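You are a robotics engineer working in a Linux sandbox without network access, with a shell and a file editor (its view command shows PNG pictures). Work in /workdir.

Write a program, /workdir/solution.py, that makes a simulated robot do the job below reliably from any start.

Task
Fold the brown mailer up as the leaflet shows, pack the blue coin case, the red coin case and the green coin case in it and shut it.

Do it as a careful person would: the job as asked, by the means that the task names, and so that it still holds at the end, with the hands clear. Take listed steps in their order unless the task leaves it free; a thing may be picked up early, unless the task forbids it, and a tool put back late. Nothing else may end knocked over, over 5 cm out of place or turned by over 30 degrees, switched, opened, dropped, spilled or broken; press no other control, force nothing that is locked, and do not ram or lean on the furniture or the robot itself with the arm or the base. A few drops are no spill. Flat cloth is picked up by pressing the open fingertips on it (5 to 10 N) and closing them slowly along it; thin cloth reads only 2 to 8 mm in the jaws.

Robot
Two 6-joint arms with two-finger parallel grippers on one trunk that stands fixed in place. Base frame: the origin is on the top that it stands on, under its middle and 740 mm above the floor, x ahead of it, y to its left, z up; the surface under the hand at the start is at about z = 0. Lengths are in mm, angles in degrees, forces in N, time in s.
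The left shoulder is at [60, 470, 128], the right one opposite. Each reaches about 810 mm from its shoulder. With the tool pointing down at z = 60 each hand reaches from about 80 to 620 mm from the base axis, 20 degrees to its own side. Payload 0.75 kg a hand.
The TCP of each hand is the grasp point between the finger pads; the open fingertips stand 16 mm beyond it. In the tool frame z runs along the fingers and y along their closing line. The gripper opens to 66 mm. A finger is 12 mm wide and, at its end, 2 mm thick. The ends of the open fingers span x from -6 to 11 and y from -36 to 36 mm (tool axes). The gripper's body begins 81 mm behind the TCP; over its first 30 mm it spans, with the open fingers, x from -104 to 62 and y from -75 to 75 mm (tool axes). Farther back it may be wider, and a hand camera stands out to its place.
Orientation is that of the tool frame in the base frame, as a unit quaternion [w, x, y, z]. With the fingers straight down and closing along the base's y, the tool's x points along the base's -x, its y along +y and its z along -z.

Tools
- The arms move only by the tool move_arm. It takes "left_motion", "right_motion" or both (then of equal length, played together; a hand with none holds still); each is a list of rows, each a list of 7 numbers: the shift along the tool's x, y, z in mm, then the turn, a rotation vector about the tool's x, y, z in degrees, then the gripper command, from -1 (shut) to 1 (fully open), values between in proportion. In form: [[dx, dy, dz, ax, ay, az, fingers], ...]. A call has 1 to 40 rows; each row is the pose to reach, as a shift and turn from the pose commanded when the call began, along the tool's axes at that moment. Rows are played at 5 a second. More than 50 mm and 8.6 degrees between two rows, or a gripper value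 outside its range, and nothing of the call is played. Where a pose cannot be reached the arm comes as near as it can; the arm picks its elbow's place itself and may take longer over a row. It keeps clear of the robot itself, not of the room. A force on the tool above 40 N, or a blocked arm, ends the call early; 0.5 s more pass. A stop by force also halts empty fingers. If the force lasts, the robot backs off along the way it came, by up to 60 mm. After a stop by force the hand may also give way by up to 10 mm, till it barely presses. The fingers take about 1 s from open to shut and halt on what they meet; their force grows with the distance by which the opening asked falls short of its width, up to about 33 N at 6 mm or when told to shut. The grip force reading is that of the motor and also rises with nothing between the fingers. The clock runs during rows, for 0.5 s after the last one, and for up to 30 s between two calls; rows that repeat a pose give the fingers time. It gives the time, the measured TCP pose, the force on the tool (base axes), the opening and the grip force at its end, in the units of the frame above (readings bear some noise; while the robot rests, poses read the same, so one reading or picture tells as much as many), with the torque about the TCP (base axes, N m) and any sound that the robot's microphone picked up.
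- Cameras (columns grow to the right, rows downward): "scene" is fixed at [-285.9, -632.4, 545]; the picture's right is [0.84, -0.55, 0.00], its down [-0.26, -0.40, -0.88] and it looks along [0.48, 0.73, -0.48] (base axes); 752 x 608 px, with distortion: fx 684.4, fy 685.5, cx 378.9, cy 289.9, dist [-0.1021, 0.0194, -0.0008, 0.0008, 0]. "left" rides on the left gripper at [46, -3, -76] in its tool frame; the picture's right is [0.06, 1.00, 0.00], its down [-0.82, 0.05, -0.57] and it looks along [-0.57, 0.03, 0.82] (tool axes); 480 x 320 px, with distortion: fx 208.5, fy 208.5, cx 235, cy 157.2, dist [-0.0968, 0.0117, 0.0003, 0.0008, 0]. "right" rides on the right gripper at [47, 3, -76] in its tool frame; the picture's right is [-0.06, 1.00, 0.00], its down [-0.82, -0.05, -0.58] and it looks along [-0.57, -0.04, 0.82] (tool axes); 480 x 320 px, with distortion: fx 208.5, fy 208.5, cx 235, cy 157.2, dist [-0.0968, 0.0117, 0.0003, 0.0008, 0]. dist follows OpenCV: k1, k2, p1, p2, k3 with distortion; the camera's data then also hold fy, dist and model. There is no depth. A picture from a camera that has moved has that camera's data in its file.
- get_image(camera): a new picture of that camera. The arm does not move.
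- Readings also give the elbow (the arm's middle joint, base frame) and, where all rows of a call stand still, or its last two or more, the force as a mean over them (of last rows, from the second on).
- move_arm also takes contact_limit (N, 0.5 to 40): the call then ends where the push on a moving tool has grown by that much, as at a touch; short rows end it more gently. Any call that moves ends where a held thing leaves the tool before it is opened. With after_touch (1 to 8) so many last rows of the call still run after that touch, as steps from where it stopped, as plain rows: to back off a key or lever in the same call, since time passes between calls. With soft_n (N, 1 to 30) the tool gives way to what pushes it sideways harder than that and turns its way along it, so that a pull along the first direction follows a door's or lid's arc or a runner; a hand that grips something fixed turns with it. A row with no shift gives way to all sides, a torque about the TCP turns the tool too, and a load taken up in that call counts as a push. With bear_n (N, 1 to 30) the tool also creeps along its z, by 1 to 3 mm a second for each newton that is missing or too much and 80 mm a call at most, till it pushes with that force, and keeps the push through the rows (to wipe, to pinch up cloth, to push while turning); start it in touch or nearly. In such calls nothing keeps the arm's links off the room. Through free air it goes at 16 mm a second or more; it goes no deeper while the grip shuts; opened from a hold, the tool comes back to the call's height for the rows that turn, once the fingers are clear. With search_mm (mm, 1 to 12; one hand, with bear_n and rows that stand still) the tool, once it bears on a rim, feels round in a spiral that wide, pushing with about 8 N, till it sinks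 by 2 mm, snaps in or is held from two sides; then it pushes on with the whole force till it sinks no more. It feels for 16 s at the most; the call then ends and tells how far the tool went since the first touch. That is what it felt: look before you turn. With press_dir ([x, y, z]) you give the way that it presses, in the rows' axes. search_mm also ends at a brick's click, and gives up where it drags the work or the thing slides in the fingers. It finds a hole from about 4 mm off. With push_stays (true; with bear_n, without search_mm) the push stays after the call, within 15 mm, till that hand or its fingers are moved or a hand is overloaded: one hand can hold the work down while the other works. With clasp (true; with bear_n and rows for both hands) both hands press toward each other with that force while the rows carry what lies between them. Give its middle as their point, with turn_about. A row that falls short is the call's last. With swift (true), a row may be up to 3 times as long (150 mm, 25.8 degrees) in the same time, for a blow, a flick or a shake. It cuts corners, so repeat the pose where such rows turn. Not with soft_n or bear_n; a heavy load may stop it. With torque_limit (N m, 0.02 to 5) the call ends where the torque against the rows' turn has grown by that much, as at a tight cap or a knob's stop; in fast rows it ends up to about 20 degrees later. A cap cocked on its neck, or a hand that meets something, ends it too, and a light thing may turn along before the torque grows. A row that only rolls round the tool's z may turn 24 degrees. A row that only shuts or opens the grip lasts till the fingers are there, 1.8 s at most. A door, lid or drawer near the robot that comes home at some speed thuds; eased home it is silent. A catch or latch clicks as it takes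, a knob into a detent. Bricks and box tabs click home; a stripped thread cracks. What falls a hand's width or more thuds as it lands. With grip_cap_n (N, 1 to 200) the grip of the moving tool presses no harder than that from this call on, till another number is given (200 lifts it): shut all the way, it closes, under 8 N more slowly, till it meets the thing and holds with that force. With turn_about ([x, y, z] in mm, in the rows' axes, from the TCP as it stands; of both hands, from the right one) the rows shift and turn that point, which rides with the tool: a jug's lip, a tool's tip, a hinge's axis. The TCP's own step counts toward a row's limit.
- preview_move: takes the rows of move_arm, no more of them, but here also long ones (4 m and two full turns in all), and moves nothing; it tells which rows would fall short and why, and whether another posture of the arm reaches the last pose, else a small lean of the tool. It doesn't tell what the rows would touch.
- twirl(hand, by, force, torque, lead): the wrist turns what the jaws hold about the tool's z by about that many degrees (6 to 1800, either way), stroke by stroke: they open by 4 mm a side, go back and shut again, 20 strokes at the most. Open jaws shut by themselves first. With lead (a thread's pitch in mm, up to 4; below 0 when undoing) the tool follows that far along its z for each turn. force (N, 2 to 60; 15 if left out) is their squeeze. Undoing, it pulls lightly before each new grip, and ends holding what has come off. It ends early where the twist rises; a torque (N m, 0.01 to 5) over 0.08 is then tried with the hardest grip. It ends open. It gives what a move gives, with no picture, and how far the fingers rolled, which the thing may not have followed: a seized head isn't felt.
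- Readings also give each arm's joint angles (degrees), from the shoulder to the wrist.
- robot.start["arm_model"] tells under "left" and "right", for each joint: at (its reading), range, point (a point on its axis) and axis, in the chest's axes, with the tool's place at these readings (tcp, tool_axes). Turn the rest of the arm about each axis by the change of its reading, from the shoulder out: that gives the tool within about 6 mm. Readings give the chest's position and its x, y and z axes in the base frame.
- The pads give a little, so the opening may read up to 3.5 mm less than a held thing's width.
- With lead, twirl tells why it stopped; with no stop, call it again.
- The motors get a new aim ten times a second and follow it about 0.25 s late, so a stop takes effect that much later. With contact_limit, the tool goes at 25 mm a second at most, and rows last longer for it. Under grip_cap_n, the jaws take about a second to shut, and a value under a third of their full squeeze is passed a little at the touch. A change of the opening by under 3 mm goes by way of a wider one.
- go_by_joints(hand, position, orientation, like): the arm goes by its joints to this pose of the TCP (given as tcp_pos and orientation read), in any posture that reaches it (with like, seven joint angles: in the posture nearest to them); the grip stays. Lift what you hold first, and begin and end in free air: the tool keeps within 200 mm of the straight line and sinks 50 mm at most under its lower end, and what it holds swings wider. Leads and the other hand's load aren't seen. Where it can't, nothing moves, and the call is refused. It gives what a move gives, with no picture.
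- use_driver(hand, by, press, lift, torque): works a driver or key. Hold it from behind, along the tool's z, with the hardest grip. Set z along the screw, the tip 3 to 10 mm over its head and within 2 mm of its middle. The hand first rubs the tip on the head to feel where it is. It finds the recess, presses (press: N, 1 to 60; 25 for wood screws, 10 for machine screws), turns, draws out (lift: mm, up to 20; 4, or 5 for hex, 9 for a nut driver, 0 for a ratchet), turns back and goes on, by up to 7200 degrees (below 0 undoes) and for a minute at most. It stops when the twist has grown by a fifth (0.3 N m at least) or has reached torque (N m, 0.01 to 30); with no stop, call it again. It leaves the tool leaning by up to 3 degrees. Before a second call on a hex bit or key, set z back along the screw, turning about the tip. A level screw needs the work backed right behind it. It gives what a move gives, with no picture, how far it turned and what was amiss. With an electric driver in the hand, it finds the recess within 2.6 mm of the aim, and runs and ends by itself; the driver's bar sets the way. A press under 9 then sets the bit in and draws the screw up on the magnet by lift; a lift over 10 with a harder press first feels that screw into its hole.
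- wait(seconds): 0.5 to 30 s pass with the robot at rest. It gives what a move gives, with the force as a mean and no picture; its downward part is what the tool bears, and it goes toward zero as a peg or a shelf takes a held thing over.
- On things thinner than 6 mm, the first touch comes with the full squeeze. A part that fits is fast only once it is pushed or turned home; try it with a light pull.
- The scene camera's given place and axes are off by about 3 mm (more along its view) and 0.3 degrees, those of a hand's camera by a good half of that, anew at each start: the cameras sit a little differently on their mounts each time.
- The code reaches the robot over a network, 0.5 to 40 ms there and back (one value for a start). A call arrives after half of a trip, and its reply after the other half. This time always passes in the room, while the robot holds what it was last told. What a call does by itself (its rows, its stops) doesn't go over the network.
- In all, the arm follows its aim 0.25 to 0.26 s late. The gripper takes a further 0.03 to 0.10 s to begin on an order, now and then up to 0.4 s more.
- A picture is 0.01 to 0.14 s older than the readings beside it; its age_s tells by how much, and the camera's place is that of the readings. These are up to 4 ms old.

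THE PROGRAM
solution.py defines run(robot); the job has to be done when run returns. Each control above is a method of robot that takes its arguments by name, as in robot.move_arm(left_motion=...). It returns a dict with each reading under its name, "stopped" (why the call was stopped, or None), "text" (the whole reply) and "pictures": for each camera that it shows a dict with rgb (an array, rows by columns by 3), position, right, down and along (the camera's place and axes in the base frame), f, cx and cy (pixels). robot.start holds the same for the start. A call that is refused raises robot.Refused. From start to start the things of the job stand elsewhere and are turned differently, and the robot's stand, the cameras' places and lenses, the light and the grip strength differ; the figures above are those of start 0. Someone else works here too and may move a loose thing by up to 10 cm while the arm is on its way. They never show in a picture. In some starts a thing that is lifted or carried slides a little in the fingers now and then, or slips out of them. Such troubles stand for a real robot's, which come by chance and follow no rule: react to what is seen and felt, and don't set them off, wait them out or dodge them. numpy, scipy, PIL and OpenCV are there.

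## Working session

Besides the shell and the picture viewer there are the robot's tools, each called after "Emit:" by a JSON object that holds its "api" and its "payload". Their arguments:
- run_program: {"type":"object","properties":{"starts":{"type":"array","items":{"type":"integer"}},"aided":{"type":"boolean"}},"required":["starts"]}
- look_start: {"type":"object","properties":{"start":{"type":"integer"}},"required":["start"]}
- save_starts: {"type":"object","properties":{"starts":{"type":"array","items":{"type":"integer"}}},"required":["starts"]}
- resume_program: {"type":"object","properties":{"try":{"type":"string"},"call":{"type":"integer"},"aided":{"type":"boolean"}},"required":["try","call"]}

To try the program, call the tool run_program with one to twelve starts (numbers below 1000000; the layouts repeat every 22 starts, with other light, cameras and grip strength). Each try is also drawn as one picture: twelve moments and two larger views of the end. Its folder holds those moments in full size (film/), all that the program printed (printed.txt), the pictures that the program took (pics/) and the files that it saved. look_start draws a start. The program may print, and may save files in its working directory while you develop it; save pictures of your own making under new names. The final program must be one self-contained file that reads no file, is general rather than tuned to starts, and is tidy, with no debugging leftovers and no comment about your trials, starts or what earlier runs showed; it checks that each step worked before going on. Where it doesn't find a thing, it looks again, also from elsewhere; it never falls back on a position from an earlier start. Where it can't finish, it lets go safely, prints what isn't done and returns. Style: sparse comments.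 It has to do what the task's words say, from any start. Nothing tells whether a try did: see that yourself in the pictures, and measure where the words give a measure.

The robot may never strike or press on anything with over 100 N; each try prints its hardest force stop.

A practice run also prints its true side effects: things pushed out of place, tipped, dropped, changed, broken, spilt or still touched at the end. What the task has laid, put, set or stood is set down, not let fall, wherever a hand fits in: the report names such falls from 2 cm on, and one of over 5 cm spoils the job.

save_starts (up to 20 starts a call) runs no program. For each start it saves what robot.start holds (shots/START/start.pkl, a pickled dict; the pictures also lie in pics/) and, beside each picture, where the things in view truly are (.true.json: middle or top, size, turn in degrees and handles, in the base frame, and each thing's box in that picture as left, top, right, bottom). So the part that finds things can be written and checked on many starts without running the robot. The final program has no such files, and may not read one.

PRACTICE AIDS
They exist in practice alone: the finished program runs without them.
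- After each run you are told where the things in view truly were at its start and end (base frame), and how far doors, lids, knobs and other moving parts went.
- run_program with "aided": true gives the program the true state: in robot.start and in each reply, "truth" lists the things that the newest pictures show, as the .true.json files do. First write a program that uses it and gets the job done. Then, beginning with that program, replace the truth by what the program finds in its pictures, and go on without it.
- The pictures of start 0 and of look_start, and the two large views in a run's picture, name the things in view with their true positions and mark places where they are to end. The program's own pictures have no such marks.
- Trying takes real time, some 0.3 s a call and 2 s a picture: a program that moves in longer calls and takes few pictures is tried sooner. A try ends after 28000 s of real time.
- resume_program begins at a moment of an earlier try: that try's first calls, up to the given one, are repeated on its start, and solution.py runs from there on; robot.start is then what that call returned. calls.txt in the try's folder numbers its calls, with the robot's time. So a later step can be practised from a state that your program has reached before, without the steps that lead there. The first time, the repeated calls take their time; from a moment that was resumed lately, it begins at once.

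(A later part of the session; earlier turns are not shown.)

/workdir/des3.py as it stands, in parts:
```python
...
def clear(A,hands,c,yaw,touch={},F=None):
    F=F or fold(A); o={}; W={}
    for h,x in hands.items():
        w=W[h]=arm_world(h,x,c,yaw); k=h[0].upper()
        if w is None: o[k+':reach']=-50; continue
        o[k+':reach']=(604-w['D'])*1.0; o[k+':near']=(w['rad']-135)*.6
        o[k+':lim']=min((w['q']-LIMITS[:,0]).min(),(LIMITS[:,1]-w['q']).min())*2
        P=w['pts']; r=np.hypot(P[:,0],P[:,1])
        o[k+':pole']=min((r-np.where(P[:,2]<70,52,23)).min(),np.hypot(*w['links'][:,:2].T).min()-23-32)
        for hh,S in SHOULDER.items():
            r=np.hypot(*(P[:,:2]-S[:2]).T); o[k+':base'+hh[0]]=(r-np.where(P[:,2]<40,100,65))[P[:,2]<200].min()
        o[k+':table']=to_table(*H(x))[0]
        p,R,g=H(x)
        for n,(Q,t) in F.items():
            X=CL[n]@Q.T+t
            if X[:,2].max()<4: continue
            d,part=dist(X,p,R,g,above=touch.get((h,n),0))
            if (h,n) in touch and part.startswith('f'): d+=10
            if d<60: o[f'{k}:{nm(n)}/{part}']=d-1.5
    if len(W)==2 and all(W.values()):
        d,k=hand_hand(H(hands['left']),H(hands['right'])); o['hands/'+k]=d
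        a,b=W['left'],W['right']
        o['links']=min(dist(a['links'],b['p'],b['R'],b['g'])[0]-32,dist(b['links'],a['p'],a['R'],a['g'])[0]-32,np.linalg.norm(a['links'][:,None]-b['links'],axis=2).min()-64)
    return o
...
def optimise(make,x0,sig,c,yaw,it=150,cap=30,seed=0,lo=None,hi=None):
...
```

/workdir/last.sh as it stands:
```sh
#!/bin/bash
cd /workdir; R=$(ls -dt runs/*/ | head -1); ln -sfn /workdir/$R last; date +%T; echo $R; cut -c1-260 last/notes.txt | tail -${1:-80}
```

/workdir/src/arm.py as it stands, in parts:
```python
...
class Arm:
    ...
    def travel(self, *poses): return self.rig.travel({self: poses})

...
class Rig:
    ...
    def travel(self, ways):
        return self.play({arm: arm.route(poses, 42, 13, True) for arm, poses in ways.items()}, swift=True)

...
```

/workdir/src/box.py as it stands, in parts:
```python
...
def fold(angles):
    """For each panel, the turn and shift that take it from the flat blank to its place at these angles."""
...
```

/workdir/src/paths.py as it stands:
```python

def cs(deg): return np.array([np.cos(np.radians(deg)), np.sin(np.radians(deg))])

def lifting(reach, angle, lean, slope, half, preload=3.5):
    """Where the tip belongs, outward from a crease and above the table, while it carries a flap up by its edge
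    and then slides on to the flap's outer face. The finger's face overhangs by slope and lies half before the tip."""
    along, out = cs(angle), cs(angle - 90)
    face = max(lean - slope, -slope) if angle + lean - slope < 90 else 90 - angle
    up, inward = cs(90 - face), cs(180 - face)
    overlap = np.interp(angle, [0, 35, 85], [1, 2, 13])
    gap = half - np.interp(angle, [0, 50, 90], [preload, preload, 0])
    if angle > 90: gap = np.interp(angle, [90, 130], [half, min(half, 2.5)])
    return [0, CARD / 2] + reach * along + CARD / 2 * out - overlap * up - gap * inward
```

```bash
cd /workdir && cat > d3.py <<'EOF'
from des3 import *
import sys
UP={'front':90,'back':88,'tuck':57}
def earpose(kind,s,th,r,z,cam,lu,lv,A,off=5):
    R,t=fold(A)[kind,s]; u=(55.5+z)*(1 if kind[0]=='b' else -1)
    p=R@[u,s*(89.8+r),1.5-off]+t
    return [*p,cam,lu,lv,0]
def mk(kind,s,hand,hold,extra={},end=148):
    def f(x):
        out=[]
        for th in (0,30,60,90,120,end):
            A={**UP,**extra,(kind,s):th}
            k=[np.interp(th,[0,75,end],x[i:i+3]) for i in (0,3,6)]
            out.append((A,{hand:earpose(kind,s,th,x[9],x[10],*k,A),**hold},{(hand,(kind,s)):22}))
        return out
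    return f
if __name__=='__main__':
  optimise(lambda x:[(UP,{'left':[x[0],50,3,x[1],x[2],x[3],0]},{})],[5,0,-10,10],[4,15,4,6],(215,240),5,150)
  optimise(lambda x:[(UP,{'left':[x[0],40,3,0,x[1],0,66]},{})],[5,-10],[4,4],(215,240),5,100)
  hold={}
  lo=[-270]*3+[-60]*6+[34,15]; hi=[50]*3+[60]*6+[42,33]
  c=(215,240)
  for c0 in (-90,0):
    print('front ear',c0)
    optimise(mk('front ear',-1,'right',hold),[c0,c0,c0,-15,0,10,-40,-40,-25,38,25],[20]*3+[10]*6+[3,5],c,5,400,cap=20,lo=lo,hi=hi)
  for c0 in (-90,0):
    print('back ear',c0)
    optimise(mk('back ear',-1,'right',hold,{('front ear',-1):90}),[c0,c0,c0,20,-15,-30,-45,-50,-25,38,30],[20]*3+[10]*6+[3,5],c,5,400,cap=20,lo=lo,hi=hi)
EOF
python3 d3.py | sed "s/'front': 90, 'back': 88, 'tuck': 57//" | cut -c1-200
```

```text
best [  8.   1. -15.  -7.] 6.8
  {} L:lid/cam=12 L:front/f-1=14 L:wingL/cam=17 L:front earL/f-1=18 L:tuck/motor=27
best [  4. -12.] 7.3
  {} L:lid/cam=13 L:front/f-1=14 L:front earL/f-1=15 L:wingL/cam=18 L:tuck/motor=22
front ear -90
best [ -89. -156.  -89.  -14.  -30.    0.  -33.  -49.  -60.   38.   33.] 1.1
  {, 'front earR': 0} R:front earR/f-1=20 R:front/f-1=30
  {, 'front earR': 30} R:front earR/f1=21 R:front/f1=25
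  {, 'front earR': 60} R:front earR/f1=21 R:front/f-1=28 R:table=37
  {, 'front earR': 90} R:front/f1=20 R:front earR/f1=20 R:table=31 R:lim=36
  {, 'front earR': 120} R:wingR/big=15 R:front earR/f1=16 R:front/f1=16 R:table=31 R:tuck/big=31
  {, 'front earR': 148} R:front/f1=6 R:front earR/f1=11 R:wingR/rail=13 R:tuck/big=16 R:back earR/rail=22
front ear 0
best [-11.  -4.   8.   6.  -9.   8. -45. -49. -46.  38.  33.] 3.2
  {, 'front earR': 0} R:front/f1=26 R:front earR/f1=26
  {, 'front earR': 30} R:front/f1=23 R:front earR/f1=25 R:lim=37 R:wingR/cam=40
  {, 'front earR': 60} R:front earR/f-1=22 R:front/f-1=25 R:lim=26 R:wingR/cam=31 R:pole=32
  {, 'front earR': 90} R:front earR/f-1=19 R:wingR/cam=22 R:front/f-1=23 R:lim=35 R:table=38
  {, 'front earR': 120} R:front earR/f-1=14 R:wingR/cam=17 R:front/f-1=18 R:lid/cam=28 R:tuck/rail=30
  {, 'front earR': 148} R:front/f-1=9 R:front earR/f-1=10 R:wingR/cam=16 R:back earR/cam=21 R:lid/cam=23
back ear -90
best [ -84. -102.  -80.   11.  -21.  -35.  -53.  -56.  -44.   34.   33.] 0.5
  {, 'front earR': 90, 'back earR': 0} R:back earR/f-1=22 R:back/f-1=25 R:wingR/f-1=28 R:table=37
  {, 'front earR': 90, 'back earR': 30} R:back earR/f1=21 R:back/f-1=24 R:wingR/g-1=27 R:table=39
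  {, 'front earR': 90, 'back earR': 60} R:back/f1=21 R:back earR/f-1=23 R:wingR/g-1=23 R:table=32 R:front earR/f1=35
  {, 'front earR': 90, 'back earR': 90} R:front earR/f1=18 R:back earR/f-1=21 R:wingR/rail=24 R:back/f1=24 R:table=28
  {, 'front earR': 90, 'back earR': 120} R:front earR/f1=8 R:wingR/rail=13 R:back/f1=19 R:back earR/f-1=21 R:tuck/big=24
  {, 'front earR': 90, 'back earR': 148} R:front earR/g1=6 R:wingR/rail=10 R:back/f-1=14 R:front/rail=18 R:back earR/f-1=20
back ear 0
best [ -5. -37.  25.  13. -21. -33. -51. -50. -20.  36.  33.] 1.2
  {, 'front earR': 90, 'back earR': 0} R:lim=22 R:wingR/rail=24 R:back/f1=24 R:back earR/f-1=25 R:table=29
  {, 'front earR': 90, 'back earR': 30} R:wingR/rail=19 R:back/f1=24 R:back earR/f-1=25 R:table=35 R:lim=36
  {, 'front earR': 90, 'back earR': 60} R:wingR/rail=20 R:back/f1=22 R:back earR/f-1=25 R:table=32 R:front earR/f-1=34
  {, 'front earR': 90, 'back earR': 90} R:front earR/f-1=14 R:wingR/rail=22 R:back/f1=23 R:back earR/f-1=24 R:lid/f-1=32
  {, 'front earR': 90, 'back earR': 120} R:front earR/f-1=6 R:wingR/cam=16 R:back earR/f-1=20 R:back/f-1=21 R:lid/cam=23
  {, 'front earR': 90, 'back earR': 148} R:front earR/f-1=12 R:back/f-1=12 R:wingR/cam=15 R:front/f-1=16 R:lid/cam=17
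```

```bash
cd /workdir && python3 - <<'EOF'
import re
s=open('des3.py').read()
s=s.replace("(r-np.where(P[:,2]<40,100,65))[P[:,2]<200].min()","np.where(P[:,2]<200,r-np.where(P[:,2]<40,100,65),99).min()")
open('des3.py','w').write(s)
s=open('src/job.py').read()
s=s.replace("self.at(100, 120, 120, 90, 0, 15)","self.at(110, 50, 130, 90, 0, 5)")
s=s.replace("""        self.look('tuck free', L)
        self.let_go(R)""","""        self.look('tuck free', L)
        L.travel(self.at(310, -30, 50, 180, 28, 5))
        self.drag(R, (131, -50, CARD, *hold), np.array([108, 228, self.place[2]]))
        self.let_go(R)
        self.look('moved', L)""")
open('src/job.py','w').write(s)
EOF
python3 fake.py
```

```text
  t=41 lift<tuck_up swift n=21 hands/rail=9@13
  t=89 let_go<back_wall  n=2 R:wingR/rail=10@1
  t=90 back_wall swift n=4 R:wingR/rail=12@0
== lay_out 0 0.0
== front_wall 5 10.299999999999999
== tuck_up 20 36.1
== back_wall 37 62.70000000000002
== end 49 91.20000000000002
```

```bash
cd /workdir && sed -i 's/self.at(110, 50, 130, 90, 0, 5), self.at(270, 0, 80, 180, 12, 0)/self.at(110, 55, 130, 90, 0, 5), self.at(270, 40, 90, 180, 12, 0)/' src/job.py && python3 fake.py && ./mk.py
```

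```text
  t=89 let_go<back_wall  n=2 R:wingR/rail=10@1
  t=90 back_wall swift n=4 R:wingR/rail=12@0
== lay_out 0 0.0
== front_wall 5 10.299999999999999
== tuck_up 20 36.1
== back_wall 37 62.70000000000002
== end 49 91.20000000000002

20:25:27
```

Emit:
{"api": "run_program", "payload": {"starts": [7], "aided": true}}

```text
start 7: the program ran to its end; ended at 0 s after 0 calls; force stops 0; side effects: none; picture: runs/014_start7/film.png
truly, at the start (base frame, mm): brown mailer middle [127.0, 150.0, 2.0], turned -85.0 degrees; blue coin case middle [214.0, -195.0, 12.0], turned 118.0 degrees; brown mailer inside top [131.0, 151.0, 3.0], turned -85.0 degrees; red coin case middle [137.0, -232.0, 12.0], turned 110.0 degrees; green coin case middle [60.0, -268.0, 12.0], turned 121.0 degrees; brown mailer right lid wing middle [305.0, 63.0, 2.0], turned to -0.0 degrees (shut 90.0, open 0.0); brown mailer right back ear middle [221.0, 44.0, 2.0], turned to -0.0 degrees (shut 90.0, open 0.0); brown tray middle [460.0, -230.0, 15.0], turned -90.0 degrees; brown mailer right wall top middle [142.0, -4.0, 2.0], turned to -0.0 degrees (shut 90.0, open 0.0); brown mailer right outer wall middle [139.0, 28.0, 2.0], turned to 0.0 degrees (shut 90.0, open 0.0); brown mailer right inner wall middle [145.0, -35.0, 2.0], turned to -0.0 degrees (shut 90.0, open 0.0); brown mailer lid middle [294.0, 166.0, 2.0], turned to 0.4 degrees (shut 90.0, open 0.0); brown mailer back wall middle [212.0, 158.0, 2.0], turned to 0.2 degrees (shut 90.0, open 0.0); red cloth middle [432.0, 130.0, 10.0], its own corners [[385.0, 322.0, 1.0], [374.0, -63.0, 1.0], [503.0, -63.0, 1.0], [478.0, 325.0, 2.0]], 41% lying open; brown mailer tuck flap middle [373.0, 173.0, 3.0], turned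 to 0.1 degrees (shut 90.0, open 0.0); grey goods tray middle [137.0, -232.0, 6.0], turned 115.0 degrees
truly, at the end (base frame, mm): brown mailer middle [127.0, 150.0, 2.0], turned -85.0 degrees; blue coin case middle [214.0, -195.0, 12.0], turned 118.0 degrees; brown mailer inside top [131.0, 151.0, 3.0], turned -85.0 degrees; red coin case middle [137.0, -232.0, 12.0], turned 110.0 degrees; green coin case middle [60.0, -268.0, 12.0], turned 121.0 degrees; brown mailer right lid wing middle [305.0, 63.0, 2.0], turned to -0.0 degrees (shut 90.0, open 0.0); brown mailer right back ear middle [221.0, 44.0, 2.0], turned to -0.0 degrees (shut 90.0, open 0.0); brown tray middle [460.0, -230.0, 15.0], turned -90.0 degrees; brown mailer right wall top middle [142.0, -4.0, 2.0], turned to -0.0 degrees (shut 90.0, open 0.0); brown mailer right outer wall middle [139.0, 28.0, 2.0], turned to 0.0 degrees (shut 90.0, open 0.0); brown mailer right inner wall middle [145.0, -35.0, 2.0], turned to -0.0 degrees (shut 90.0, open 0.0); brown mailer lid middle [294.0, 166.0, 2.0], turned to 0.4 degrees (shut 90.0, open 0.0); brown mailer back wall middle [212.0, 158.0, 2.0], turned to 0.2 degrees (shut 90.0, open 0.0); red cloth middle [432.0, 130.0, 10.0], its own corners [[385.0, 322.0, 1.0], [374.0, -63.0, 1.0], [503.0, -63.0, 1.0], [478.0, 325.0, 2.0]], 41% lying open; brown mailer tuck flap middle [373.0, 173.0, 3.0], turned to 0.1 degrees (shut 90.0, open 0.0); grey goods tray middle [137.0, -232.0, 6.0], turned 115.0 degrees
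truly, parts that move: brown mailer right lid wing turns from 90 (shut) to 0 (open) degrees: -0 at the start, -0 to -0 on the way, -0 at the end; brown mailer right back ear turns from 90 (shut) to 0 (open) degrees: -0 at the start, -0 to -0 on the way, -0 at the end; brown mailer right wall top turns from 90 (shut) to 0 (open) degrees: -0 at the start, -0 to -0 on the way, -0 at the end; brown mailer right outer wall turns from 90 (shut) to 0 (open) degrees: 0 at the start, 0 to 0 on the way, 0 at the end; brown mailer right inner wall turns from 90 (shut) to 0 (open) degrees: -0 at the start, -0 to -0 on the way, -0 at the end; brown mailer lid turns from 90 (shut) to 0 (open) degrees: 0.4 at the start, 0.4 to 0.4 on the way, 0.4 at the end; brown mailer back wall turns from 90 (shut) to 0 (open) degrees: 0.2 at the start, 0.2 to 0.2 on the way, 0.2 at the end; brown mailer tuck flap turns from 90 (shut) to 0 (open) degrees: 0.1 at the start, 0.1 to 0.1 on the way, 0.1 at the end
ERROR
```

```bash
cd /workdir && ./last.sh
```

```text
20:26:18
runs/014_start7/
== lay_out 0 0.0
Traceback (most recent call last):
  File "solution.py", line 533, in run
    getattr(job, s)()
    ~~~~~~~~~~~~~~~^^
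  File "solution.py", line 408, in lay_out
    self.look('start')
    ~~~~~~~~~^^^^^^^^^
  File "solution.py", line 503, in dev_look
    if getattr(spy._r, 'fake', 0): return spy._r.look(self, tag)
                                          ~~~~~~~~~~~^^^^^^^^^^^
TypeError: Robot.__getattr__.<locals>.call() takes 0 positional arguments but 2 were given
```

```bash
cd /workdir && sed -i "s/if getattr(spy._r, 'fake', 0): return/if type(spy._r).__name__ == 'Fake': return/" src/dev.py && python3 fake.py | tail -2 && ./mk.py
```

```text
== end 49 91.20000000000002

20:26:28
```

Emit:
{"api": "run_program", "payload": {"starts": [7], "aided": true}}

```text
start 7: the program ran to its end; ended at 110 s after 89 calls; force stops 0; side effects: none; picture: runs/015_start7/film.png
truly, at the start (base frame, mm): brown mailer middle [127.0, 150.0, 2.0], turned -85.0 degrees; blue coin case middle [214.0, -195.0, 12.0], turned 118.0 degrees; brown mailer inside top [131.0, 151.0, 3.0], turned -85.0 degrees; red coin case middle [137.0, -232.0, 12.0], turned 110.0 degrees; green coin case middle [60.0, -268.0, 12.0], turned 121.0 degrees; brown mailer right lid wing middle [305.0, 63.0, 2.0], turned to -0.0 degrees (shut 90.0, open 0.0); brown mailer right back ear middle [221.0, 44.0, 2.0], turned to -0.0 degrees (shut 90.0, open 0.0); brown tray middle [460.0, -230.0, 15.0], turned -90.0 degrees; brown mailer right wall top middle [142.0, -4.0, 2.0], turned to -0.0 degrees (shut 90.0, open 0.0); brown mailer right outer wall middle [139.0, 28.0, 2.0], turned to 0.0 degrees (shut 90.0, open 0.0); brown mailer right inner wall middle [145.0, -35.0, 2.0], turned to -0.0 degrees (shut 90.0, open 0.0); brown mailer lid middle [294.0, 166.0, 2.0], turned to 0.4 degrees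 (shut 90.0, open 0.0); brown mailer back wall middle [212.0, 158.0, 2.0], turned to 0.2 degrees (shut 90.0, open 0.0); red cloth middle [432.0, 130.0, 10.0], its own corners [[385.0, 322.0, 1.0], [374.0, -63.0, 1.0], [503.0, -63.0, 1.0], [478.0, 325.0, 2.0]], 41% lying open; brown mailer tuck flap middle [373.0, 173.0, 3.0], turned to 0.1 degrees (shut 90.0, open 0.0); grey goods tray middle [137.0, -232.0, 6.0], turned 115.0 degrees
truly, at the end (base frame, mm): brown mailer middle [104.0, 227.0, 2.0], turned -86.0 degrees; blue coin case middle [214.0, -195.0, 12.0], turned 118.0 degrees; brown mailer inside top [108.0, 227.0, 3.0], turned -86.0 degrees; red coin case middle [137.0, -232.0, 12.0], turned 110.0 degrees; green coin case middle [60.0, -268.0, 12.0], turned 121.0 degrees; brown mailer right inner wall middle [118.0, 41.0, 2.0], turned to 0.0 degrees (shut 90.0, open 0.0); brown mailer right wall top middle [116.0, 72.0, 2.0], turned to 0.1 degrees (shut 90.0, open 0.0); brown mailer right outer wall middle [113.0, 105.0, 2.0], turned to -0.1 degrees (shut 90.0, open 0.0); brown mailer right back ear middle [196.0, 119.0, 2.0], turned to 0.2 degrees (shut 90.0, open 0.0); brown mailer right front ear middle [30.0, 106.0, 2.0], turned to 0.0 degrees (shut 90.0, open 0.0); brown mailer right lid wing middle [280.0, 137.0, 2.0], turned to 0.3 degrees (shut 90.0, open 0.0); brown mailer back wall middle [188.0, 233.0, 2.0], turned to 0.1 degrees (shut 90.0, open 0.0); brown mailer front wall middle [20.0, 220.0, 2.0], turned to 0.0 degrees (shut 90.0, open 0.0); brown mailer lid middle [271.0, 240.0, 2.0], turned to 0.3 degrees (shut 90.0, open 0.0); grey goods tray middle [137.0, -232.0, 6.0], turned 115.0 degrees; brown mailer left back ear middle [178.0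, 347.0, 2.0], turned to 0.0 degrees (shut 90.0, open 0.0)
truly, parts that move: brown mailer right lid wing turns from 90 (shut) to 0 (open) degrees: -0 at the start, -0 to 0.3 on the way, 0.3 at the end; brown mailer right back ear turns from 90 (shut) to 0 (open) degrees: -0 at the start, -0 to 0.2 on the way, 0.2 at the end; brown mailer right wall top turns from 90 (shut) to 0 (open) degrees: -0 at the start, -0 to 0.2 on the way, 0.1 at the end; brown mailer right outer wall turns from 90 (shut) to 0 (open) degrees: 0 at the start, -0.1 to 0 on the way, -0.1 at the end; brown mailer right inner wall turns from 90 (shut) to 0 (open) degrees: -0 at the start, -0 to -0 on the way, 0 at the end; brown mailer lid turns from 90 (shut) to 0 (open) degrees: 0.4 at the start, 0 to 0.5 on the way, 0.3 at the end; brown mailer back wall turns from 90 (shut) to 0 (open) degrees: 0.2 at the start, -0.1 to 0.4 on the way, 0.1 at the end; brown mailer tuck flap turns from 90 (shut) to 0 (open) degrees: 0.1 at the start, 0.1 to 2.2 on the way, 1.4 at the end
```

```bash
cd /workdir && ./last.sh
```

```text
20:31:57
runs/015_start7/
== lay_out 0 0.0
[1] start t=0.0 [127.0, 150.0, 2.0] -85.0 0 
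[10] dragged t=12.2 [87.0, 188.0, 2.0] -88.0 0 
       l tip [-118.6  -12.1   71.9] miss [ 1.4 -2.1  1.9] F [ 4.5  4.7 -2.3] gap 0.0 shift [ 0.   0.  -2.9]
== front_wall 10 12.2
[28] front held t=37.6 [87.0, 191.0, 2.0] -88.0 0 
       l tip [-16.5 -23.3  30.2] miss [ 4.2 -1.3  2.2] F [-1.5 -0.5  3. ] gap 0.0 shift [ 0.   0.  -4.4]
       r tip [ 42.8 -27.4   3. ] miss [ 2.8  2.6 12.9] F [-0.4 -4.3 15. ] gap 0.0 shift [ 2.   0.  -6.9]
[32] front free t=40.5 [87.0, 191.0, 2.0] -88.0 0 
       l tip [-84.3 -23.7  74.2] miss [ 1.2 -1.7  4.2] F [-0.6  0.9 -5.6] gap 0.0 shift [ 0.   0.  -4.4]
       r tip [ 42.7 -30.3   3. ] miss [ 2.9  2.7 12.9] F [ 0.9 -4.1 16.2] gap 0.0 shift [ 2.   0.  -6.9]
== tuck_up 33 42.1
[59] tuck held t=72.1 [87.0, 192.0, 2.0] -88.0 0 tuck=2.0
       l tip [217.3 -42.9  47.7] miss [ 0.1 -2.9  9. ] F [ 7.4 -5.7 -1.3] gap 0.0 shift [ 0.   0.  -2.3]
       r tip [133.3 -49.4   3.2] miss [2.3 0.6 7.4] F [ 0.3 -0.3 14. ] gap 0.0 shift [ 2.   0.  -9.1]
[62] tuck free t=73.8 [87.0, 192.0, 2.0] -88.0 0 tuck=2.0
       l tip [266.6 -43.8  38.9] miss [ 0.5 -3.8 10.9] F [-9.4  6.4 -0.1] gap 0.0 shift [ 0.   0.  -2.3]
       r tip [133.3 -49.4   3.2] miss [2.3 0.6 7.4] F [-0.6 -0.2 13.2] gap 0.0 shift [ 2.   0.  -9.1]
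[67] moved t=78.1 [104.0, 223.0, 2.0] -85.0 0 tuck=1.6
       l tip [289.7 -68.9  59.7] miss [ 2.  -2.6  9.7] F [-7.   4.8 -1.3] gap 0.0 shift [ 0.   0.  -2.3]
       r tip [134.8 -47.7  15.6] miss [3.8 2.3 4.2] F [ 0.3  5.9 -2.8] gap 0.0 shift [ 2.   0.  -9.1]
== back_wall 67 78.1
[76] lid 45 t=91.4 [104.0, 227.0, 2.0] -86.0 0 tuck=1.4
       l tip [148.1 -45.3 152.4] miss [-0.8 -0.3  7.7] F [ 6.9 -6.5  1.6] gap 0.0 shift [ 0.   0.  -2.3]
       r tip [ -11.  -147.8    2.9] miss [-0.   0.2  6.6] F [-0.9 -8.3 16. ] gap 0.0 shift [ 2.   0.  -5.8]
[79] lid 100 t=94.3 [104.0, 227.0, 2.0] -86.0 0 
       l tip [ -8.1 -45.6 167. ] miss [-0.1 -0.6  7.6] F [ 0.3 -7.   3.7] gap 0.0 shift [ 0.   0.  -2.3]
       r tip [  -8.7 -151.8    2.9] miss [-0.   0.3  6.6] F [-1.6 -6.  15.7] gap 0.0 shift [ 2.   0.  -5.8]
[83] lid held t=103.4 [104.0, 227.0, 2.0] -86.0 0 
       l tip [-100.1  -46.7   70.7] miss [ 1.  -1.7  2.5] F [0.5 1.1 2.9] gap 0.0 shift [ 0.   0.  -2.3]
       r tip [  -8.7 -151.7    2.9] miss [-0.   0.4  6.6] F [ 0.  -6.7 15.4] gap 0.0 shift [ 2.   0.  -5.8]
[87] lid free t=107.5 [104.0, 227.0, 2.0] -86.0 0 
       l tip [ 35.3 -43.7 223.5] miss [-0.5  1.3  2.3] F [-0.6 -0.8 -4.8] gap 0.0 shift [ 0.   0.  -2.3]
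       r tip [  -8.7 -151.6    2.9] miss [-0.   0.5  6.6] F [-0.4 -5.9 14.9] gap 0.0 shift [ 2.   0.  -5.8]
== end 89 110.0
```

View /workdir/runs/015_start7/film.png

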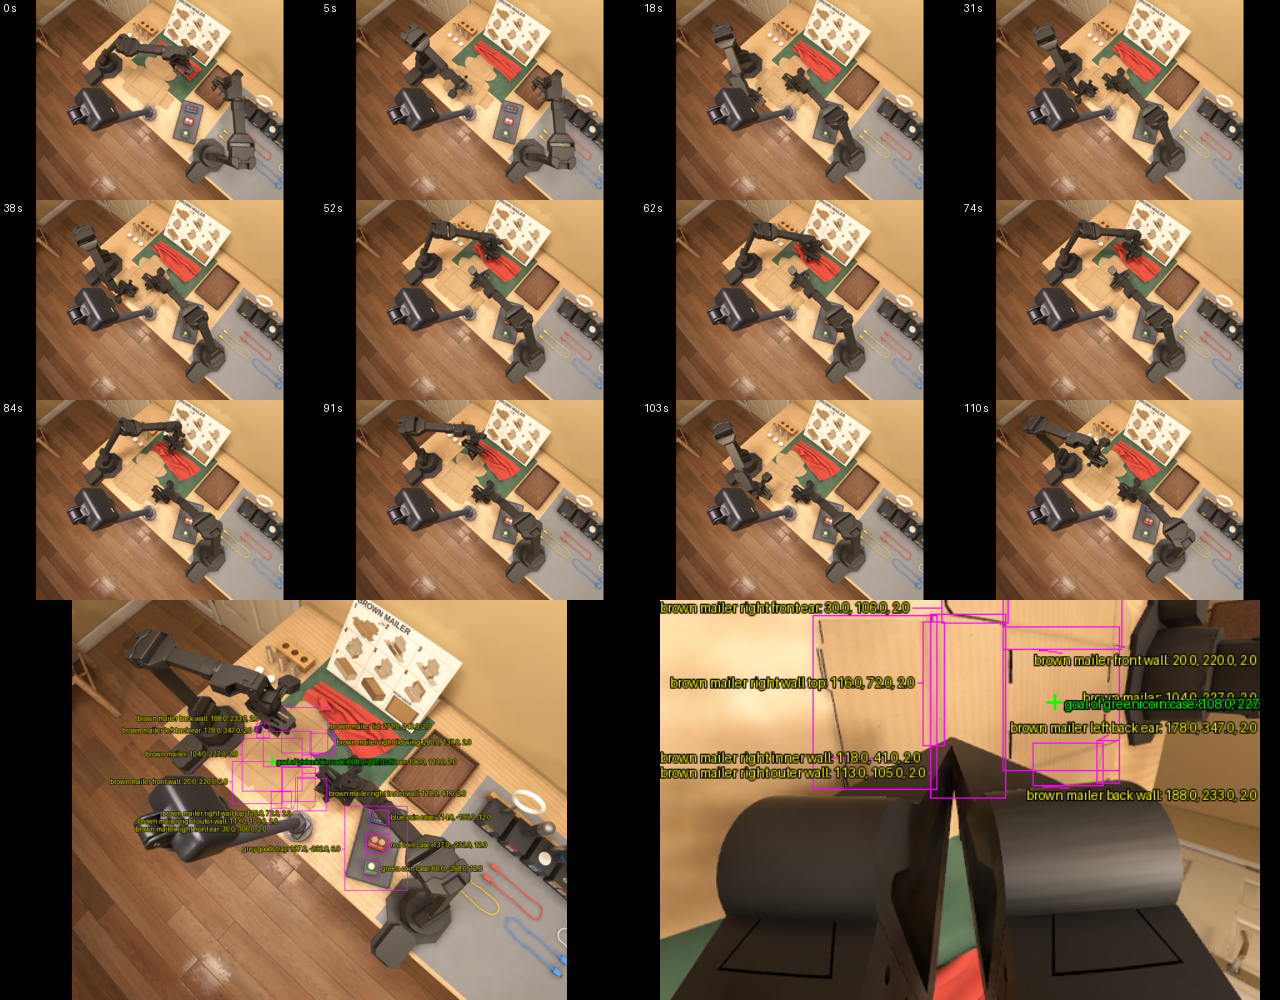

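```bash
cd /workdir && cat an9.py && cat src/e4.py && python3 an9.py runs/015_start7 left 1 30 2>&1 | cut -c1-200 | head -50
```

```text
import pickle,sys,numpy as np
exec(open('src/kin.py').read()); exec(open('src/arm.py').read())
np.set_printoptions(precision=2,suppress=True,linewidth=220)
run,H,a,b=sys.argv[1],sys.argv[2],int(sys.argv[3]),int(sys.argv[4])
L=pickle.load(open(f'runs/{run}/log.pkl','rb'))
cmd={h:(np.array(L[0][2][h+'_tcp_pos']),q2R(L[0][2][h+'_orientation'])) for h in HANDS}
for i,(name,kw,r) in enumerate(L):
    if name=='go_by_joints': cmd[kw['hand']]=(np.array(kw['position']),q2R(kw['orientation']))
    if name!='move_arm': continue
    for h in HANDS:
        m=kw.get(h+'_motion')
        if m is None: continue
        p,R=cmd[h]; cmd[h]=(p+R@m[-1][:3],R@vec2R(m[-1][3:6]))
        me=(np.array(r[h+'_tcp_pos']),q2R(r[h+'_orientation']))
        if r['stopped'] or 'out of reach' in r['text']: cmd[h]=me; continue
        if h!=H or not a<=i<=b: continue
        q0=joints(r,h); q=ik(h,*me,q0); qc=ik(h,*cmd[h],q0)
        J=jacobian(h,q); F=np.array(r[h+'_ft_force']); tau=J[:3].T@F/1000+J[3:].T@np.array(r[h+'_wrist_torque'])
        print(i,(me[0]+me[1]@[2.5,0,16]).round(1),'F',F,'e',qc-q,'tau',tau)
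def main(robot):
    rig=Rig(robot); L,R=rig.left,rig.right; say=robot.say
    L.shift=np.array([0,0,-2.]); R.shift=np.array([2,0,-5.])
    L.swing([200,260,170],DOWN); R.swing([250,-100,150],DOWN)
    B=rz(5.3);c0=np.array([127,150.3,0]); W=lambda u,v,z:B@[u,v,z]+c0
    loc=lambda A:B.T@(A.tip[0]-c0)
    def zero(A,z,f=8):
        z0=A.touch(f)-z; A.shift[2]-=z0; A.aim=(A.aim[0]-[0,0,z0],A.aim[1]); say('touch',A.hand,z0,A.aim[0],A.force)
    def st(cam,tag):
        s=robot.state((cam,),tag)
        if 'brown mailer' in s: c0[:2]=s['brown mailer']['centre'][:2]
        return s
    L.go(W(10,0,60),B@DOWN,grip=-1); L.go(W(10,0,8)); zero(L,3,14)
    Rr=B@DOWN
    R.go(W(0,-218,60),Rr,grip=-1)
    for pre in (5,8):
        R.go(W(0,-218,6)); R.settle(); zero(R,0,8); zz=R.aim[0][2]
        R.go(W(0,-210+pre,zz-1),step=3); say(loc(R),R.force)
        for a,b in((3,21),(24,45),(48,75)):
            R.follow([(W(0,-154-(56-pre)*np.cos(np.radians(t))+t*.03,-2+54*np.sin(np.radians(t))-(0 if t<40 else (t-40)*.25)),Rr) for t in np.arange(a,b+1,3)])
            say(b,loc(R),R.force); s=st('right',f'{b}')
        R.go(W(0,-225,45)); s=st('right','released')
        if s.get('right inner wall',{}).get('now',0)>8: break
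    else: return
    R.go(W(0,-218,6))
    for v,z in((-165,8),(-135,25),(-110,36),(-95,40)):
        R.go(W(0,v,z),step=8); say(v,loc(R),R.force); st('right',f'{v}')
    R.go(W(0,-200,50)); robot.state(('right','scene'),'released')
    robot.wait(seconds=20); st('right','20 s')
Traceback (most recent call last):
  File "/workdir/an9.py", line 5, in <module>
    L=pickle.load(open(f'runs/{run}/log.pkl','rb'))
                  ~~~~^^^^^^^^^^^^^^^^^^^^^^^^^^^^
FileNotFoundError: [Errno 2] No such file or directory: 'runs/runs/015_start7/log.pkl'
```

```bash
cd /workdir && sed -i "s#exec(open('src/arm.py').read())#exec(open('src/box.py').read()); exec(open('src/arm.py').read())#; s#print(i,(me\[0\]+me\[1\]@\[2.5,0,16\]).round(1),#print(i,len(m),'cmd',(cmd[h][0]+cmd[h][1]@[2.5,0,16]).round(1),'tip',(me[0]+me[1]@[2.5,0,16]).round(1),#; s#,'tau',tau)#)#" an9.py && python3 an9.py 015_start7 left 1 62 | cut -c1-200; python3 an9.py 015_start7 right 1 66 | cut -c1-200; ls runs/015_start7/pics | grep png | tr '\n' ' '
```

```text
2 18 cmd [126.7 150.4  12.5] tip [128.7 145.6  20.5] F [-1.3 -1.6  2.2] e [-0.19  0.88  0.58  0.9  -0.42 -0.53]
3 3 cmd [126.3 153.6   0.9] tip [128.4 149.7   7.5] F [0.5 0.6 2.9] e [-0.07  0.9   0.27  0.79 -0.1  -0.7 ]
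4 1 cmd [126.3 153.6  -2.7] tip [128.7 150.1   5.9] F [-1.2  2.3  8.4] e [-0.01  1.17  0.4   0.67 -0.59 -0.59]
5 1 cmd [126.3 153.6  -4.1] tip [128.8 150.    5.9] F [-1.3  3.3 13.2] e [-0.06  1.33  0.49  0.75 -0.86 -0.65]
6 9 cmd [ 67.  215.1   4.5] tip [ 73.1 209.4   6.5] F [ 2.8 -7.7  4.7] e [ 0.46 -0.14  0.44  1.91  0.27 -0.5 ]
7 3 cmd [ 66.1 206.8  25.3] tip [ 70.9 212.5  19.6] F [ 0.7  0.6 -6. ] e [ 0.02 -0.46 -1.16  1.47  0.55 -1.21]
8 7 cmd [-53.5 191.1  75.8] tip [-49.1 192.6  74.8] F [ 4.1  5.1 -2.3] e [-0.43  0.58 -1.12  1.63  0.6  -1.47]
15 4 cmd [-34.6 161.7   9.1] tip [-34.3 158.4  13.1] F [-0.7  0.   2.1] e [-0.44  0.36  0.28  1.34 -0.22 -1.09]
16 1 cmd [-34.6 161.8   7.6] tip [-33.9 158.3  11.9] F [-1.1 -0.9  2.8] e [-0.37  0.41  0.28  1.35 -0.26 -1.03]
17 1 cmd [-34.6 161.8   6.1] tip [-33.6 157.9   9.7] F [ 0.2 -0.3  3.5] e [-0.29  0.29  0.29  1.38 -0.14 -1.01]
18 1 cmd [-34.6 161.8   4.6] tip [-33.5 157.6   9. ] F [-0.8 -0.6  2.8] e [-0.26  0.36  0.38  1.37 -0.28 -0.83]
19 1 cmd [-34.6 161.8   3.1] tip [-33.4 158.1   8.1] F [-0.7 -1.2  3.9] e [-0.22  0.54  0.29  1.24 -0.31 -0.92]
20 1 cmd [-34.6 161.8   1.6] tip [-33.3 158.    6.6] F [-0.8 -1.9  3.7] e [-0.2   0.54  0.29  1.26 -0.3  -0.81]
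21 1 cmd [-34.6 161.8   0.1] tip [-33.4 158.    4.6] F [-1.9 -1.4  3.8] e [-0.22  0.48  0.26  1.28 -0.2  -0.75]
22 1 cmd [-34.6 161.8  -1.4] tip [-33.4 158.    4.4] F [-2.6  1.6 11.2] e [-0.21  0.64  0.34  1.24 -0.45 -0.79]
23 4 cmd [-24.2 158.4  13.6] tip [-23.2 157.    7.6] F [-3.7 -7.4 -1.8] e [-0.45 -1.48  0.39  1.37  0.06 -1.62]
24 8 cmd [-19.6 157.5  35.6] tip [-16.  157.9  36.4] F [ 3.8  6.  -0.2] e [ 0.03  0.41 -0.64  0.93  0.21 -0.85]
25 12 cmd [ 69.  165.9  30.7] tip [ 69.9 162.7  36.2] F [-1.9 -1.2  3. ] e [-0.14  0.66  0.02  1.2  -0.31 -1.23]
29 6 cmd [ 15.9 162.6  53.3] tip [ 19.7 165.8  53.3] F [ 4.1  5.8 -0.2] e [-0.47  0.46 -1.26  1.52  0.07 -1.96]
30 3 cmd [  1.3 160.3  88.3] tip [  3.6 164.4  78.6] F [-0.6  0.9 -5.6] e [-0.86 -1.09 -1.31  1.61  0.53 -1.68]
38 21 cmd [370.5 159.   13.4] tip [371.9 157.7  22.8] F [ 2.7 -1.6  3.7] e [ 0.14  1.37 -0.29 -0.34  0.23  0.1 ]
39 1 cmd [370.5 159.   11.9] tip [372.  157.3  20. ] F [ 2.  -0.4  3. ] e [ 0.04  1.22 -0.29 -0.19  0.41 -0.02]
40 1 cmd [370.5 159.   10.4] tip [372.  157.1  18.5] F [ 2.8 -0.5  2.3] e [ 0.05  1.15 -0.17 -0.26  0.28  0.01]
41 1 cmd [370.5 159.    8.9] tip [372.  156.9  17.1] F [ 0.4 -0.8  3. ] e [ 0.03  1.13 -0.13 -0.26  0.24  0.09]
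42 1 cmd [370.5 159.    7.4] tip [371.9 156.8  15.8] F [ 1.1 -1.5  2.9] e [-0.02  1.22 -0.21 -0.19  0.34  0.03]
43 1 cmd [370.5 159.    5.9] tip [372.2 156.7  14.2] F [ 0.8 -1.1  2.6] e [ 0.03  1.1  -0.05 -0.26  0.2   0.09]
44 1 cmd [370.5 159.    4.4] tip [372.  156.7  13. ] F [ 0.5 -0.6  3.7] e [ 0.01  1.16 -0.09 -0.26  0.18  0.07]
45 1 cmd [370.5 159.    2.9] tip [372.2 156.4  11.5] F [ 0.5 -0.7  2.2] e [ 0.    1.11  0.   -0.26  0.15  0.06]
46 1 cmd [370.5 159.    1.4] tip [372.7 156.2   9.5] F [1.9 0.  3.2] e [ 0.02  0.98  0.12 -0.26  0.15  0.08]
47 1 cmd [370.5 159.   -0.1] tip [373.  156.1   7.6] F [ 2.5 -1.4  3.4] e [ 0.01  0.96  0.09 -0.19  0.3   0.05]
48 1 cmd [370.5 159.   -1.6] tip [373.1 155.9   5.7] F [ 0.1 -0.9  2.3] e [ 0.03  0.84  0.2  -0.26  0.21  0.1 ]
49 1 cmd [370.5 159.   -3.1] tip [373.3 155.6   4.4] F [ 0.9 -0.2  2.7] e [-0.02  0.86  0.23 -0.19  0.27  0.03]
50 1 cmd [370.5 159.   -4.6] tip [373.1 155.6   3.1] F [ 1.8 -1.3  3.9] e [ 0.    0.95  0.1  -0.29  0.36  0.1 ]
51 1 cmd [370.5 159.   -6.1] tip [373.1 155.6   2.7] F [ 1.7 -1.5  4. ] e [ 0.    1.05  0.16 -0.27  0.2   0.18]
52 1 cmd [370.5 159.   -7.6] tip [373.4 155.2   2.4] F [ 2.8 -0.6  7.6] e [ 0.04  1.24  0.09 -0.39  0.31  0.16]
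53 1 cmd [370.5 159.   -9.1] tip [373.4 155.2   2.3] F [ 1.3  1.1 11.6] e [ 0.04  1.38  0.16 -0.38  0.12  0.13]
54 6 cmd [361.4 156.   18.1] tip [360.9 155.9   9.2] F [ 7.9 -6.5 -0.3] e [ 0.16 -1.36  0.28 -0.48  0.1   0.32]
55 7 cmd [357.2 157.4  32.3] tip [354.8 156.5  36. ] F [-8.6  6.2  0.2] e [-0.19  1.05 -0.97 -0.25  0.66  0.1 ]
56 7 cmd [305.7 155.   57.1] tip [306.9 155.8  49.9] F [ 8.8 -6.4 -1. ] e [ 0.18 -1.15  0.25  0.02  0.09  0.48]
60 6 cmd [358.5 158.5  37.2] tip [355.  156.5  41.1] F [-9.6  6.1 -0.1] e [-0.25  1.01 -0.97 -0.52  0.54 -0.1 ]
11 15 cmd [125.3 165.9  28. ] tip [129.3 161.7  27.1] F [ -2.4 -11.6   0.1] e [ 0.24  0.5  -0.74  1.   -0.14 -0.09]
12 3 cmd [122.4 154.5  -4.2] tip [128.6 158.8  10.1] F [ 0.3 -2.2  9.4] e [ 0.34  0.92  0.85  0.72 -0.27 -0.12]
13 1 cmd [122.4 154.5  -9.2] tip [128.5 159.1  10. ] F [-1.  -6.  12.2] e [ 0.36  1.25  1.2   0.95 -0.92 -0.64]
14 1 cmd [122.4 154.4 -14.1] tip [128.8 161.    9.9] F [-0.9 -7.8 16. ] e [ 0.34  1.57  1.41  0.98 -0.9  -0.88]
33 5 cmd [125.4 167.7  52.5] tip [129.3 161.8  21.7] F [ 0.7  1.5 -4.3] e [ 0.22 -2.48 -0.38  1.02  0.27 -0.55]
34 3 cmd [138.3 140.1  73.4] tip [137.3 141.   50.1] F [ 3.  12.8 -2.7] e [-0.41 -2.75  1.23  1.49 -0.26 -1.3 ]
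35 10 cmd [217.5 152.3  29.5] tip [220.8 147.2  28.1] F [ -3.1 -10.1   0.7] e [ 0.31  0.44 -0.85  0.52 -0.15  0.12]
36 3 cmd [214.4 139.5  -4.6] tip [219.9 145.8  12.2] F [-0.3 -0.2 12.3] e [ 0.14  0.89  0.97  1.43  0.07 -0.58]
37 1 cmd [214.3 139.4  -9.5] tip [219.9 146.2  12.1] F [ 0.8  1.8 16.9] e [ 0.12  1.39  0.94  1.53 -0.11 -0.68]
64 5 cmd [239.8 179.8  -3.4] tip [239.3 183.2  12.5] F [ -5.3 -13.4   8.5] e [-0.27  1.36 -0.08  0.86  0.18 -0.17]
65 4 cmd [242.6 189.7  57.4] tip [242.3 185.1  24.7] F [ 0.1  5.9 -2.8] e [-0.07 -2.85  0.37  0.84 -0.63 -0.26]
000_left.png 000_right.png 000_scene.png 001_scene.png 011_left.png 012_scene.png 033_left.png 034_scene.png 037_left.png 038_scene.png 069_left.png 070_scene.png 072_left.png 073_scene.png 077_left.png 078_scene.png 088_left.png 089_scene.png 091_left.png 092_scene.png 096_left.png 097_scene.png 100_left.png 101_scene.png 
```

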